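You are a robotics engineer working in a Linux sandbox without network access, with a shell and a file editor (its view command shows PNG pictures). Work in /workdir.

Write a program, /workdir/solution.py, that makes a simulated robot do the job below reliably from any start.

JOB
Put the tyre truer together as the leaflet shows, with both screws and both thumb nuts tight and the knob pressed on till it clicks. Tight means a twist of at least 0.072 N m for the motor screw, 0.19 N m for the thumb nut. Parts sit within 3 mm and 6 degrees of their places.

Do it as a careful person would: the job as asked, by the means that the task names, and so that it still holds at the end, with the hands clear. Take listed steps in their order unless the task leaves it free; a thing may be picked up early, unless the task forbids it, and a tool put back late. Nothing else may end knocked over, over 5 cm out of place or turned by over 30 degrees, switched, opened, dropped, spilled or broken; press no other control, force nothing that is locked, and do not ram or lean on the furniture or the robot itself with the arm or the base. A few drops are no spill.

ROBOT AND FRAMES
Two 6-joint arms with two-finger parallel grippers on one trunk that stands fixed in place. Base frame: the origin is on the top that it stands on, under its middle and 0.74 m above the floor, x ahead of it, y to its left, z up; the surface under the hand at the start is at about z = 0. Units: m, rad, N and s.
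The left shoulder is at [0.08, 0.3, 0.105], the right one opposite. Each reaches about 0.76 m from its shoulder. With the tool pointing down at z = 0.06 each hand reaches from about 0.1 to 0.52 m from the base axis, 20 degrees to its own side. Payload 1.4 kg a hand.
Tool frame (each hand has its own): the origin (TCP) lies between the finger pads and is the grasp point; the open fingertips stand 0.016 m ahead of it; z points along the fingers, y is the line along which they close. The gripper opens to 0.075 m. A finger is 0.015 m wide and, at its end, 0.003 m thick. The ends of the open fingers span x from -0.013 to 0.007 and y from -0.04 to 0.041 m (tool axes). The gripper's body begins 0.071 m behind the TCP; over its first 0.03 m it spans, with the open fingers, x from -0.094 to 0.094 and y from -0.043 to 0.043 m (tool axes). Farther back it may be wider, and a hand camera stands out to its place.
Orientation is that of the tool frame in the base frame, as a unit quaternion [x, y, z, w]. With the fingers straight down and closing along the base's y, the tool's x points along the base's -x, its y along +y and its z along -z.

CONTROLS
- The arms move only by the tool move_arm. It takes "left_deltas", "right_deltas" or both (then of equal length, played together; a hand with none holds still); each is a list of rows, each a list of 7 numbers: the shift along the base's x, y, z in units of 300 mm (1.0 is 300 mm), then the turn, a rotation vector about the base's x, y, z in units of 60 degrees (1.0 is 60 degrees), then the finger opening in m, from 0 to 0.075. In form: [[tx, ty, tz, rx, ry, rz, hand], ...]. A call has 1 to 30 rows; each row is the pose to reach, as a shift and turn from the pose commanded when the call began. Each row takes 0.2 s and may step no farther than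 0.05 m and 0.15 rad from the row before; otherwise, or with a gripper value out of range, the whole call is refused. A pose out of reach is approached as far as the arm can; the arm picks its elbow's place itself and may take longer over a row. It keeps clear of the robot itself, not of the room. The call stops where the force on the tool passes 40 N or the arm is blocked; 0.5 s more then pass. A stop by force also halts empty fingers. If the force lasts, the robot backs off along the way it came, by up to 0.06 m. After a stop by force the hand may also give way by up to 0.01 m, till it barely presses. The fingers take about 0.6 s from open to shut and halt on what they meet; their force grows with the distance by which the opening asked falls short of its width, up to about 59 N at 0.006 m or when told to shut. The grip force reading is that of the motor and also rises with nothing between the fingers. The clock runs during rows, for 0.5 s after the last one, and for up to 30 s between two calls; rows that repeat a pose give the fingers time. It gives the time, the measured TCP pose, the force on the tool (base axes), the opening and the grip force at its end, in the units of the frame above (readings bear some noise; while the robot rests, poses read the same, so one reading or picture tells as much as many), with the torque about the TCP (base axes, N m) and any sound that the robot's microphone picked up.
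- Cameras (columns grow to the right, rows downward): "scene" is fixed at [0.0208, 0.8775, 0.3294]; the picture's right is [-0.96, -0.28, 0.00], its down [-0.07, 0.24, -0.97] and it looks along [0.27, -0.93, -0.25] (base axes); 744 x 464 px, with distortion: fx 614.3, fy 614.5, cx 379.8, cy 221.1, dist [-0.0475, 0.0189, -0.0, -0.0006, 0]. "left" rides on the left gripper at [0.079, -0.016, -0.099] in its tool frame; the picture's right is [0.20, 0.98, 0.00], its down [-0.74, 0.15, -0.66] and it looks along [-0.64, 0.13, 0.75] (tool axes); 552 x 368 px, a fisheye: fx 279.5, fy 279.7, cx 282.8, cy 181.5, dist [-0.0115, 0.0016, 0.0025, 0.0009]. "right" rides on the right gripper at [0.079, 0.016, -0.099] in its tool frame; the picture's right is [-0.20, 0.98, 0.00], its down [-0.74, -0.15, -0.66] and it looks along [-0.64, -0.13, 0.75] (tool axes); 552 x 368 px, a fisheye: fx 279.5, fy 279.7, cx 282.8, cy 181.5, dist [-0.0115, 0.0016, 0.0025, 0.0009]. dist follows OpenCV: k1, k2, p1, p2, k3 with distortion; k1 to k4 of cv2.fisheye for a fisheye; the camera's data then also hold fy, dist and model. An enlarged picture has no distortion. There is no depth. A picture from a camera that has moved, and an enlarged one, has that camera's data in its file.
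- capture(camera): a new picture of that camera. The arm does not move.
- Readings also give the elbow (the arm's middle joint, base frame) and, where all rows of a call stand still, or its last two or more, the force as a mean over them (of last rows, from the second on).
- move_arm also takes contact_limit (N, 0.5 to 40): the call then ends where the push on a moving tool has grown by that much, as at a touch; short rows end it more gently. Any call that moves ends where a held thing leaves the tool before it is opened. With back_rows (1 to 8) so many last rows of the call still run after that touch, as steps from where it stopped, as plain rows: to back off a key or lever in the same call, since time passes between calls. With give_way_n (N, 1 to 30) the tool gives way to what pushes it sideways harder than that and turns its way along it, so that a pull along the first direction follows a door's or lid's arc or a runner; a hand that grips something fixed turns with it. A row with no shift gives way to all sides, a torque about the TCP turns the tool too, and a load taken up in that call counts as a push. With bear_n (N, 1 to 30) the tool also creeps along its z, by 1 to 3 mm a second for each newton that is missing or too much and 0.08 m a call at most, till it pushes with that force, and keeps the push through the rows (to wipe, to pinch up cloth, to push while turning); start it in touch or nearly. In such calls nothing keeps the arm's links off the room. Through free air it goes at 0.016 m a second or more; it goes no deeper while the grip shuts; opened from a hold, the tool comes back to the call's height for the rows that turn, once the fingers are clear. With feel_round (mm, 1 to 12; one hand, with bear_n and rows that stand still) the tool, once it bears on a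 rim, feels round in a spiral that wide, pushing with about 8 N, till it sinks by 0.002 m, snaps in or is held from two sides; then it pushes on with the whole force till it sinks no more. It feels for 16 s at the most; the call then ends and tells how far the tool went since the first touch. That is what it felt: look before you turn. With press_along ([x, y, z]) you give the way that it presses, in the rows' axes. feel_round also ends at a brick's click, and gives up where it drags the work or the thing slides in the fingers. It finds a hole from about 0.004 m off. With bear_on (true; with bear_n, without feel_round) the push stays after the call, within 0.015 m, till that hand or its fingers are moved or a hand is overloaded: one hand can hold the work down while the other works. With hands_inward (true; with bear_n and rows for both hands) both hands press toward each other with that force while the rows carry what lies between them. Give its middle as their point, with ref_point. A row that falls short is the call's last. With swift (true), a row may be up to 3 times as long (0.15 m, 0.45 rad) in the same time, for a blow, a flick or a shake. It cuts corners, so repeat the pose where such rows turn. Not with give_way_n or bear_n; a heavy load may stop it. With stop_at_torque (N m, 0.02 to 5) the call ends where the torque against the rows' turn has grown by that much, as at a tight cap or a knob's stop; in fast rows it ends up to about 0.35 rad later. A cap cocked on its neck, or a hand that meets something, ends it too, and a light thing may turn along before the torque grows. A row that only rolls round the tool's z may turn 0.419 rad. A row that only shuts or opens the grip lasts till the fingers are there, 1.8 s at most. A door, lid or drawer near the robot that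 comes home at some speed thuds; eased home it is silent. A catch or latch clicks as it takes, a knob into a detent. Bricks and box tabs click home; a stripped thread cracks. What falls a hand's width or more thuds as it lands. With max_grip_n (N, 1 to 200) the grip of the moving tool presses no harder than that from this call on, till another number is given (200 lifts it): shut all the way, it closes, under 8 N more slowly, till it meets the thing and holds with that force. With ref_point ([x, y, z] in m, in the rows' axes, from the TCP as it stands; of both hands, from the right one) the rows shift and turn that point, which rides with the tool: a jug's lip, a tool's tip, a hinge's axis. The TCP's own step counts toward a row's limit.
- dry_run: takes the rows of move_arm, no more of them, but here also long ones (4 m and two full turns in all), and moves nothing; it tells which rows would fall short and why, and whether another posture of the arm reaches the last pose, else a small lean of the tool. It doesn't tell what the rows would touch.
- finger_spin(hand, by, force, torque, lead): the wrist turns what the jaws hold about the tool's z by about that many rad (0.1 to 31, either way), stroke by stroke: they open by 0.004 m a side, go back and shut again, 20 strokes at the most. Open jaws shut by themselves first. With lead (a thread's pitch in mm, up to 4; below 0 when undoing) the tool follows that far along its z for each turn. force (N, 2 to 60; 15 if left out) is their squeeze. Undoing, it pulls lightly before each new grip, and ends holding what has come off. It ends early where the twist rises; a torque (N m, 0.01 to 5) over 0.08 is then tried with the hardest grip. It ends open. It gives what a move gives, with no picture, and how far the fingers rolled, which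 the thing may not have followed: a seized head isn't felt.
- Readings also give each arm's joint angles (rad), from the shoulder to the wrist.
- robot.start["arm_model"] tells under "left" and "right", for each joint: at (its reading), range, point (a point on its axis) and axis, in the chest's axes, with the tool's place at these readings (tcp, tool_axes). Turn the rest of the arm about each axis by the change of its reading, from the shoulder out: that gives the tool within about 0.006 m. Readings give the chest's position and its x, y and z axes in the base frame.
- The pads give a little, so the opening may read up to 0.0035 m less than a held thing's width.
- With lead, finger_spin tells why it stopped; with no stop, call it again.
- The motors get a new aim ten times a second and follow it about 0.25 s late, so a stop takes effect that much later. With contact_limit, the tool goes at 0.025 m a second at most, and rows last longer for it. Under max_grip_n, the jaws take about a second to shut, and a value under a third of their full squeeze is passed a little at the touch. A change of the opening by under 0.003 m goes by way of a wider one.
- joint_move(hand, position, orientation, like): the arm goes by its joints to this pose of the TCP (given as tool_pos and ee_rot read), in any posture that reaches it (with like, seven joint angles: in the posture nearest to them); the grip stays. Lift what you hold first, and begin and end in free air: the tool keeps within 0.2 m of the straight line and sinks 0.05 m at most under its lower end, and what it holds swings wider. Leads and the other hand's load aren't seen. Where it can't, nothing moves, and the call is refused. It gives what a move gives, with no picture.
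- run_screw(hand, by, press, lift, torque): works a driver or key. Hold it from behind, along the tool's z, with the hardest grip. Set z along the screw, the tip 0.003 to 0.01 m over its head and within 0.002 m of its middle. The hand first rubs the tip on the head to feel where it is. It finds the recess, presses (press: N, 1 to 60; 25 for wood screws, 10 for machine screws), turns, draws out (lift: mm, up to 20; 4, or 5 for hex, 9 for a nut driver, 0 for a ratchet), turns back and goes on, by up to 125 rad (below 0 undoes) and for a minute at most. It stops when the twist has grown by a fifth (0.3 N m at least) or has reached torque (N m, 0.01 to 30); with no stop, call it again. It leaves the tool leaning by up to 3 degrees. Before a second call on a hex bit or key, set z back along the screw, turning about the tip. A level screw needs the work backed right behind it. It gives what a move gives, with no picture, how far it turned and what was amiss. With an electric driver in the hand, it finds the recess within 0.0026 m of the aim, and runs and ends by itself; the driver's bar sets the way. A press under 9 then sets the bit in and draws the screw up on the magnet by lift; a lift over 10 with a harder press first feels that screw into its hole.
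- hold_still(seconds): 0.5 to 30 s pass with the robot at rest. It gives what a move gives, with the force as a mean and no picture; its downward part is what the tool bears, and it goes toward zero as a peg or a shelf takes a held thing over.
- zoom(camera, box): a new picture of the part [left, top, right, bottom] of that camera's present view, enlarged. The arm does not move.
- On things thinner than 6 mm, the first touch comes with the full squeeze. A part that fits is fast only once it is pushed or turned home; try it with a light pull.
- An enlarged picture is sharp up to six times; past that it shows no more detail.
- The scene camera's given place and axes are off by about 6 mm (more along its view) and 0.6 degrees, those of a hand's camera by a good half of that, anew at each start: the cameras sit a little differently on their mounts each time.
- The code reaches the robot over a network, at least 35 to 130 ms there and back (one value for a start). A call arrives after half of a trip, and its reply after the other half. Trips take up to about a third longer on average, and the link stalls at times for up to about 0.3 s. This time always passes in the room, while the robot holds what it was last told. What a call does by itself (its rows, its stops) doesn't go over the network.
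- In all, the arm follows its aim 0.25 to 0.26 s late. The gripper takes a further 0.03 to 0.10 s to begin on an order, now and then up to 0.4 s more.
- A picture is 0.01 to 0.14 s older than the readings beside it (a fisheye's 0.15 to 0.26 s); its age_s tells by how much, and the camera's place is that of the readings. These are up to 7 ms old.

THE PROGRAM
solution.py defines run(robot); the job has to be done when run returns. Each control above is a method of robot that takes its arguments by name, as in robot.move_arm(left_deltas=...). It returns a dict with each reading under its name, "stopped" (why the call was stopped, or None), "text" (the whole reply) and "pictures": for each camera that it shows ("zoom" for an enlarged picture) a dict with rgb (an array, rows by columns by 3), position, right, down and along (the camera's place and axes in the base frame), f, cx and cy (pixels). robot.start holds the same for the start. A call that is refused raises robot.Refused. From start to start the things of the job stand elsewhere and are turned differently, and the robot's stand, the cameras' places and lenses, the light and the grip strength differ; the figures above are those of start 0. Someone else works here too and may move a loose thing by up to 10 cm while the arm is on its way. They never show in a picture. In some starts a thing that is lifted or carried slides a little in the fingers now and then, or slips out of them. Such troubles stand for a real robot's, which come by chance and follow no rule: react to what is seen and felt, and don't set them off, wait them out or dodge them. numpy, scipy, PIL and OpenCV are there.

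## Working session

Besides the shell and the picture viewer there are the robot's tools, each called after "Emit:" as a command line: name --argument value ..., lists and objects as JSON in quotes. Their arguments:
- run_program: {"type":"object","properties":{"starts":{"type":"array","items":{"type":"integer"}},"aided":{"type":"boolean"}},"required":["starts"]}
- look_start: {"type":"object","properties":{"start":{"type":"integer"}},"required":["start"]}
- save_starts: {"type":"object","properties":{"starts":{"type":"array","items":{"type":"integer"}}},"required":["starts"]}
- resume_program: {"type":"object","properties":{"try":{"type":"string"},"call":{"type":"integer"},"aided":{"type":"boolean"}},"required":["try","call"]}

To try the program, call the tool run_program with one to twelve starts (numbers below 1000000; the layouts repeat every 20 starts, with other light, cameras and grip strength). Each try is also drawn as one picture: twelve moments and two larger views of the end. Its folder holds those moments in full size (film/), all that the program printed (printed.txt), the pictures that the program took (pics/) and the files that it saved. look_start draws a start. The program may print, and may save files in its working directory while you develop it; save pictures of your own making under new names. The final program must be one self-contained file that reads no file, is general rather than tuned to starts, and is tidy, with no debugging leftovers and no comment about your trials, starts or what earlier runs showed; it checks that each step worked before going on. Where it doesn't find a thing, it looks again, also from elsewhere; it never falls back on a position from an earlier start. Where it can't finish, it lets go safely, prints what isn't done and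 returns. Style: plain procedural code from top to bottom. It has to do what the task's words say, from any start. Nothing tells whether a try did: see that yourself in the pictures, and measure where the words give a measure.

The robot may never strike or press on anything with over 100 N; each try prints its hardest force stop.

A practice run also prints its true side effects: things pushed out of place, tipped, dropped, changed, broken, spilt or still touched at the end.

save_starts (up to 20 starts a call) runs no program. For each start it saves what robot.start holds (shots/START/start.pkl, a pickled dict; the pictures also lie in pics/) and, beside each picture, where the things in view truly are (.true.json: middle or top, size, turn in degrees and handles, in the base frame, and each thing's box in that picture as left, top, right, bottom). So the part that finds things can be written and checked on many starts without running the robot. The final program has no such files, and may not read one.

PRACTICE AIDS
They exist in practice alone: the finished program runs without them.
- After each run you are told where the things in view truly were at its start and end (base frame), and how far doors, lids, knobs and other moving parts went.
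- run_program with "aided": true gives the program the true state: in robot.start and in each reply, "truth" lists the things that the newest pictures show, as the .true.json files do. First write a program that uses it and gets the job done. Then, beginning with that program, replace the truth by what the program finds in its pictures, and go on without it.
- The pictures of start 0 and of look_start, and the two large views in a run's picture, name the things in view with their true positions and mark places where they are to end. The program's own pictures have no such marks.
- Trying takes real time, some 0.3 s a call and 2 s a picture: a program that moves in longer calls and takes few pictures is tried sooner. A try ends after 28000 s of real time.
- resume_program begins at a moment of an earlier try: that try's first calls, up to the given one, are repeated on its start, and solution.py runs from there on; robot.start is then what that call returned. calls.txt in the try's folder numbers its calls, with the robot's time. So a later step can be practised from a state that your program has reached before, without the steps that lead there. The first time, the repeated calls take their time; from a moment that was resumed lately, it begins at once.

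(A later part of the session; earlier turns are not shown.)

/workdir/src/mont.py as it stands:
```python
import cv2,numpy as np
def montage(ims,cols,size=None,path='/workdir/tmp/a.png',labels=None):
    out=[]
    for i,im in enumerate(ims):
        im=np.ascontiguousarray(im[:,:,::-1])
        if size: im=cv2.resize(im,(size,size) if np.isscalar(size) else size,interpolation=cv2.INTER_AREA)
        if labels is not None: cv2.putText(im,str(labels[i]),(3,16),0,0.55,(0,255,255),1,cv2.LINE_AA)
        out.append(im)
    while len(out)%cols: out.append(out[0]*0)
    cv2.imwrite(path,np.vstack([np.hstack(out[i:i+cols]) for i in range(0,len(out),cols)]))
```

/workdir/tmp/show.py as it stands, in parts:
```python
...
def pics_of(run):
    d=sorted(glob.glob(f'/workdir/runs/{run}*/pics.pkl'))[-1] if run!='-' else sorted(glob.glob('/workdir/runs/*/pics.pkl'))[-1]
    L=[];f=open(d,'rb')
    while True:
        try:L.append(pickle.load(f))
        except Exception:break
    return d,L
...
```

```bash
cd /workdir; sed -n 120,400p runs/038_start10/log.txt | grep -v travel | cut -c1-170; cd tmp; python - <<'E'
from show import *
d,L=pics_of('038_start10')
print([(i,p['tag']) for i,p in enumerate(L) if p['tag'] in('look','hand')])
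E
```

```text
452     look screw [ 4.    1.25 -0.   -0.   -0.    0.  ] 0.51 True
455     line up [-0.12  1.2  -1.51  1.07 -1.86  6.68]
458     look screw [-0.03  0.84 -0.    0.    0.    0.  ] 0.51 True
458     at grasp [ 0.72  1.25 -0.1   2.14  1.39 -2.4 ]
463     look screw [ 0.26  0.44 -0.    0.   -0.   -0.  ] 0.46 True
463     at grasp [-0.1   0.89 -1.01  1.02 -1.98  0.49]
465   gripped screw 2.5 54.0
466 TROUBLE the fingers did not grip the screw
556 found bed 0.76 [318.83  15.41   6.  ]
558 found block 0.84 (array([ 414.84, -268.27,    6.  ]), -147, 0)
565 found spindle 0.69 (array([128.41, -82.34,  -0.05]), 26, 4)
572 found clamp 0.91 (array([ 264.9 , -369.64,    6.  ]), 123, 0)
574 found knob 0.88 (array([339.67, 168.37,   6.  ]), 0, 0)
580 found nut 0.85 (array([ 192.65, -166.77,    6.  ]), 0, 0)
586 found nut 0.84 (array([ 226.8 , -232.87,    6.  ]), 0, 0)
592 found screw 0.68 (array([464.2 , -71.53,   6.  ]), 0, 0)
600 found screw 0.68 (array([312.32, 215.85,   6.  ]), 0, 0)
602 PLAN screw right 0 0.6 1.6 stage False t 358.7
614     look screw [-0.16 -0.25 -0.    0.   -0.   -0.  ] 0.94 True
616     line up [ 1.34 -0.66  0.28 -0.01 -5.03 -6.88]
620     look screw [-0.05 -0.   -0.    0.    0.   -0.  ] 0.92 True
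620     at grasp [ 0.38 -0.32 -1.31 -1.97  1.22 -3.48]
624   gripped screw 7.7 54.1
626       in hand [ -0.14   0.15   0.05 -22.5    1.65   0.  ] 0.86
633       in hand [-0.11  0.08  0.05 -8.02 -4.37 -0.01] 0.86
633       bed [-0.05  0.05  0.38] 0.73
637     line up [-0.96  1.59  0.65  6.24 -5.4   7.8 ]
641     line up [-0.22  0.43 -0.59 -1.51  5.28  1.13]
645     line up [ 0.65 -0.31  1.09  4.5  -1.5  -4.19]
647       in hand [ 0.05  0.04 -0.03 -5.46 -2.6  -0.  ] 0.87
647       bed [-0.1  -0.    1.11] 0.73
653       in hand [ 0.07 -0.08 -0.03  1.9   1.41 -0.01] 0.84
653       bed [ 0.01 -0.03 -0.86] 0.69
653     try 0 [ 0.17 -0.15 -6.08 -7.19  4.16  1.02] F [1.9 1.6 1.5]
657       in hand [ 0.11 -0.1  -0.02  2.21  3.25 -0.02] 0.84
658       bed [-0.06 -0.06 -0.18] 0.67
658     pushed 0.0 4.73 F [ 1.3  1.  -0.2]
661 CHECKPOINT step2 call 264 t 411.8 pic 88 cpu 74.61
662 PLAN screw left 1 0.1 2.0 stage False t 411.8
668     look screw [-3.42 -0.5  -0.   -0.   -0.    0.  ] 0.38 True
668 TROUBLE the screw is not where it was
740 found bed 0.74 [318.76  15.42   6.  ]
741 found block 0.85 (array([ 414.87, -268.31,    6.  ]), -147, 0)
743 found spindle 0.7 (array([128.3 , -82.38,   0.  ]), -154, 4)
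744 found clamp 0.9 (array([ 264.95, -369.65,    6.  ]), 123, 0)
745 found knob 0.88 (array([339.7 , 168.44,   6.  ]), 0, 0)
746 found nut 0.84 (array([ 192.63, -166.71,    6.  ]), 0, 0)
748 found nut 0.84 (array([ 224.24, -226.67,    9.19]), -69, 32)
750 found screw 0.67 (array([312.33, 215.82,   6.  ]), 0, 0)
751 PLAN screw left 3 0.2 2.5 stage False t 494.8
760     look screw [-3.73 -3.67  0.    0.   -0.   -0.  ] 0.26 True
760 TROUBLE the screw is not where it was
826 found bed 0.74 [318.72  15.41   6.  ]
826 found block 0.84 (array([ 414.95, -268.33,    6.  ]), -147, 0)
828 found spindle 0.7 (array([128.47, -82.36,   0.1 ]), -154, 4)
829 found clamp 0.91 (array([ 264.96, -369.63,    6.  ]), 123, 0)
830 found knob 0.87 (array([339.75, 168.41,   6.  ]), 0, 0)
832 found nut 0.86 (array([ 192.66, -166.81,    6.  ]), 0, 0)
833 found nut 0.84 (array([ 226.76, -232.81,    6.  ]), 0, 0)
835 found screw 0.69 (array([312.36, 215.82,   6.  ]), 0, 0)
836 PLAN screw left 4 0.2 2.6 stage False t 587.7
850     look screw [ 2.84  0.06  0.   -0.    0.   -0.  ] 0.56 True
853     line up [ 0.42  1.97 -2.39  2.72  1.21  4.51]
857     look screw [ 0.07  0.55 -0.   -0.    0.   -0.  ] 0.62 True
857     at grasp [ 0.78  1.12 -0.23 -0.04  0.19  3.4 ]
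861     look screw [ 0.15  0.19 -0.   -0.    0.   -0.  ] 0.6 True
861     at grasp [ 0.07 -0.55  0.42 -0.47 -2.59  0.  ]
863   gripped screw 2.5 53.7
864 TROUBLE the fingers did not grip the screw
944 found bed 0.74 [318.75  15.41   6.  ]
945 found block 0.84 (array([ 414.93, -268.32,    6.  ]), -147, 0)
947 found spindle 0.7 (array([128.34, -82.28,   0.02]), -154, 4)
948 found clamp 0.91 (array([ 264.97, -369.71,    6.  ]), 123, 0)
949 found knob 0.89 (array([339.69, 168.36,   6.  ]), 0, 0)
950 found nut 0.85 (array([ 192.64, -166.76,    6.  ]), 0, 0)
952 found nut 0.84 (array([ 226.71, -232.81,    6.  ]), 0, 0)
954 found screw 0.64 (array([319.13, 205.44,   8.3 ]), 123, 78)
956 PLAN screw left 10 3.3 1.2 stage [195.52  85.2    6.  ] t 703.5
972     look screw [-0.35  1.43 -0.    2.35 -3.48 20.64] 0.59 True
976     line up [ 0.57  1.27 -2.07  1.48  8.42  5.13]
981     look screw [ -4.35   3.1   -0.    -7.97  12.5  -72.81] 0.63 True
981     at grasp [ -3.89   4.68  -0.35  -8.99  13.29 -72.79]
987     look screw [ 0.21  2.18 -0.    2.83 -4.69 26.9 ] 0.52 True
987     at grasp [  2.33  -0.96  -0.36   8.86 -15.38  78.5 ]
992     look screw [-0.14  0.86 -0.    6.57 -9.85 58.14] 0.51 True
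992     at grasp [-0.4  -1.94  0.61 11.12 -9.87 52.44]
997     look screw [-0.14 -0.2  -0.    7.23 -9.53 58.78] 0.55 True
997     at grasp [-0.48 -1.74  0.1  -1.99 -1.97 24.78]
999   gripped screw 0.0 37.7
1001 TROUBLE the fingers did not grip the screw
1089 found bed 0.74 [318.71  15.4    6.  ]
1090 found block 0.84 (array([ 414.83, -268.35,    6.  ]), -147, 0)
1092 found spindle 0.69 (array([128.31, -82.3 ,  -0.13]), 26, 3)
1093 found clamp 0.91 (array([ 264.91, -369.64,    6.  ]), 123, 0)
1094 found knob 0.88 (array([339.67, 168.4 ,   6.  ]), 0, 0)
1095 found nut 0.86 (array([ 192.64, -166.75,    6.  ]), 0, 0)
1096 found nut 0.84 (array([ 225.74, -226.35,    9.19]), -81, 32)
1098 found screw 0.71 (array([311.51, 196.83,   8.3 ]), 111, 78)
1105 PLAN screw left 12 0.8 0.3 stage [261.8  253.65   8.3 ] t 818.2
1121     look screw [ 2.76 -1.54 -0.   -0.11  0.29 -1.54] 0.37 True
1121 TROUBLE the screw is not where it was
1126 END t 852.3 cpu 154.61
[(22, 'look'), (23, 'look'), (24, 'look'), (25, 'hand'), (26, 'hand'), (27, 'hand'), (28, 'hand'), (29, 'hand'), (31, 'look'), (32, 'look'), (33, 'hand'), (56, 'look'), (57, 'look'), (58, 'look'), (81, 'look'), (82, 'look'), (83, 'hand'), (84, 'hand'), (85, 'hand'), (86, 'hand'), (87, 'hand'), (88, 'look'), (111, 'look'), (134, 'look'), (135, 'look'), (136, 'look'), (159, 'look'), (160, 'look'), (161, 'look'), (162, 'look'), (163, 'look'), (186, 'look')]
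```

```bash
cd /workdir/tmp; python show.py 038_start10 '[31,56,57,58,88,111,134,135,159,160,163,186]'
```

```text
/workdir/runs/038_start10/pics.pkl 187
```

View /workdir/tmp/a.png

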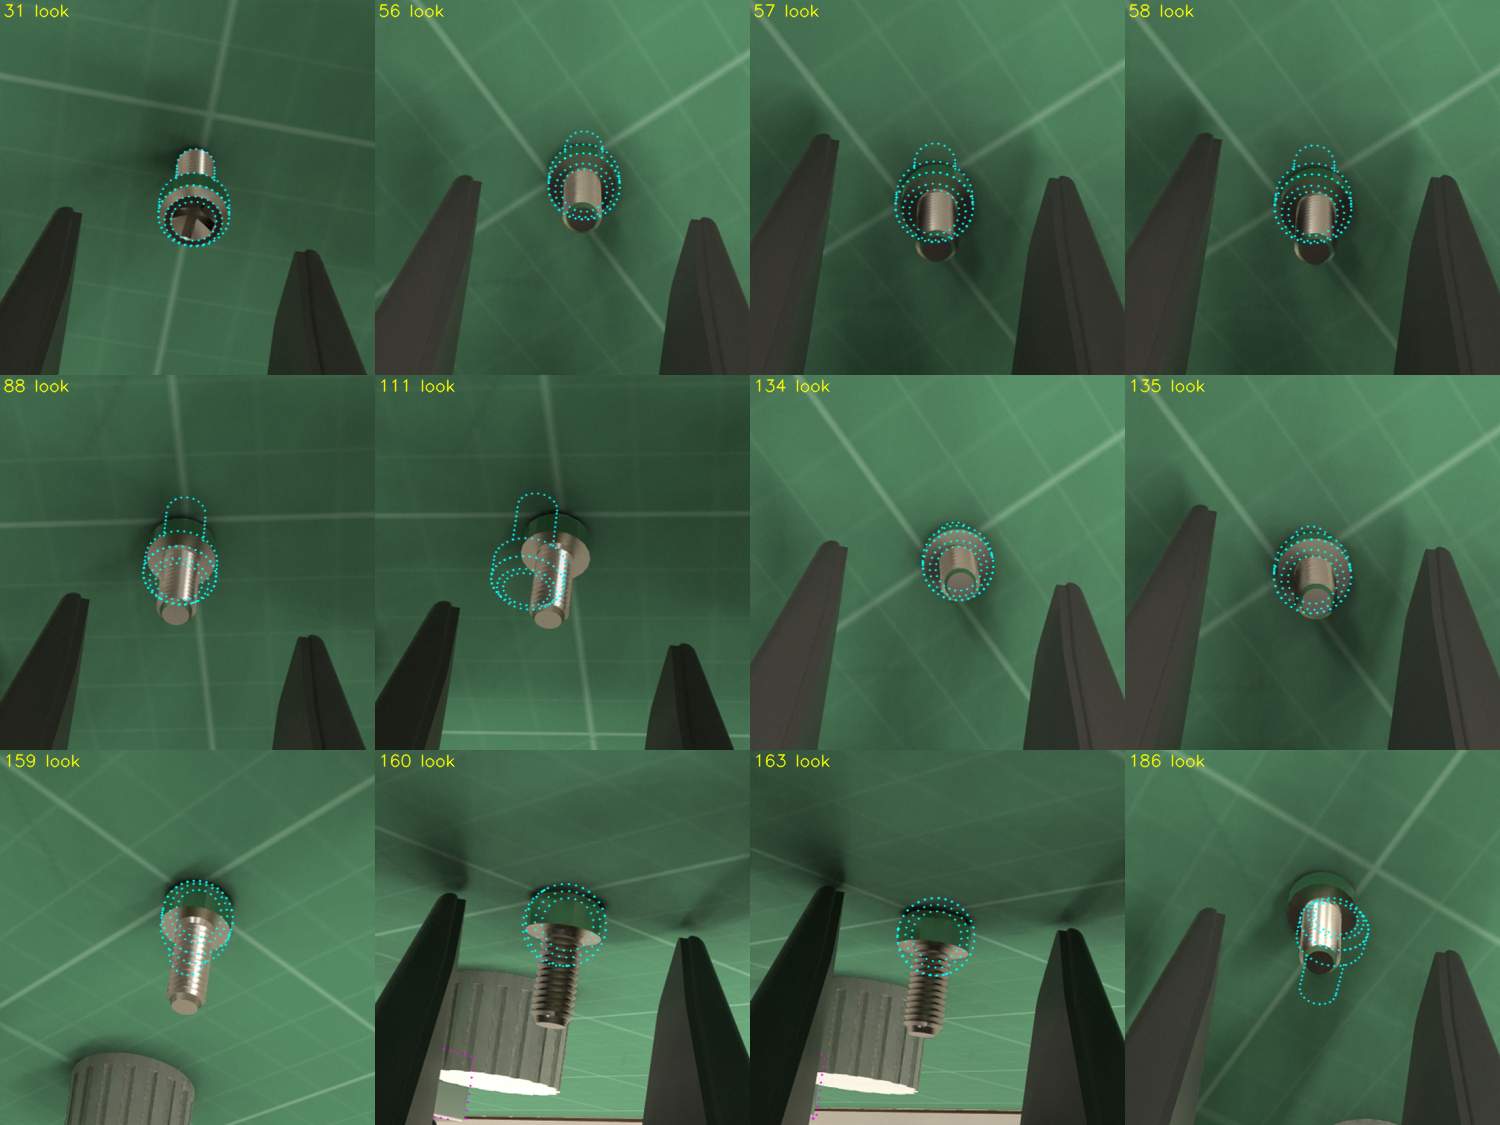

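```bash
cd /workdir; ls runs/038_start0 runs/036_start32; grep -H -B3 -A1 "GAP" runs/03[1-6]*/log.txt | grep -E "GAP|TROUBLE|CUT" | cut -c1-200; echo; grep -H "found nut" runs/03[3-8]*/log.txt | grep ", 32)" | cut -c1-140
```

```text
runs/036_start32:
calls.txt
film
film.png
log.txt
pics
pics.pkl
printed.txt
solution.py
step1.pkl
step2.pkl
step3.pkl
step4.pkl
step5.pkl
step6.pkl
step7.pkl
step8.pkl
step9.pkl
survey.pkl

runs/038_start0:
after.pkl
calls.txt
film
film.png
log.txt
pics
pics.pkl
printed.txt
solution.py
survey.pkl
runs/032_start2/log.txt-462 CUT stopped in row 8 (right hand): the held thing left the tool; the commanded pose is now the measured one {} aim [ 0.67  0.51 -0.37 -0.27  0.2   0.91] read [ 0.2  -0.46  
runs/032_start2/log.txt:462 GAP 0.0 [ 210.26 -289.16  113.97]
runs/032_start2/log.txt-462 TROUBLE the clamp slipped out of the fingers
runs/033_start20/log.txt-431 CUT stopped in row 13 (left hand): the held thing left the tool; the commanded pose is now the measured one {} aim [-0.55  0.64 -0.67 -0.08  0.02  0.51] read [-0.21  0.36 
runs/033_start20/log.txt:431 GAP 0.0 [407.44 238.64 142.16]
runs/033_start20/log.txt-431 TROUBLE the motor slipped out of the fingers
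runs/033_start30/log.txt-436 CUT stopped in row 9 (left hand): the held thing left the tool; the commanded pose is now the measured one {} aim [-0.73  0.59 -0.66 -0.09  0.07  0.73] read [ 0.08  0.32 -
runs/033_start30/log.txt:436 GAP 0.0 [411.   335.48 139.42]
runs/033_start30/log.txt-436 TROUBLE the motor slipped out of the fingers
runs/036_start34/log.txt-192 CUT stopped in row 30 (left hand): the held thing left the tool; the commanded pose is now the measured one {} aim [-0.53  0.5  -0.26 -0.25 -0.   -0.5 ] read [-0.52  0.49 
runs/036_start34/log.txt:192 GAP 0.0 [381.9  134.88  97.46]
runs/036_start34/log.txt-192 TROUBLE the knob slipped in the fingers

runs/037_start8/log.txt:1194 found nut 0.68 (array([ 189.91, -173.81,    2.76]), -66, 32)
runs/038_start10/log.txt:427 found nut 0.85 (array([ 225.4 , -226.42,    9.19]), -78, 32)
runs/038_start10/log.txt:748 found nut 0.84 (array([ 224.24, -226.67,    9.19]), -69, 32)
runs/038_start10/log.txt:1096 found nut 0.84 (array([ 225.74, -226.35,    9.19]), -81, 32)
```

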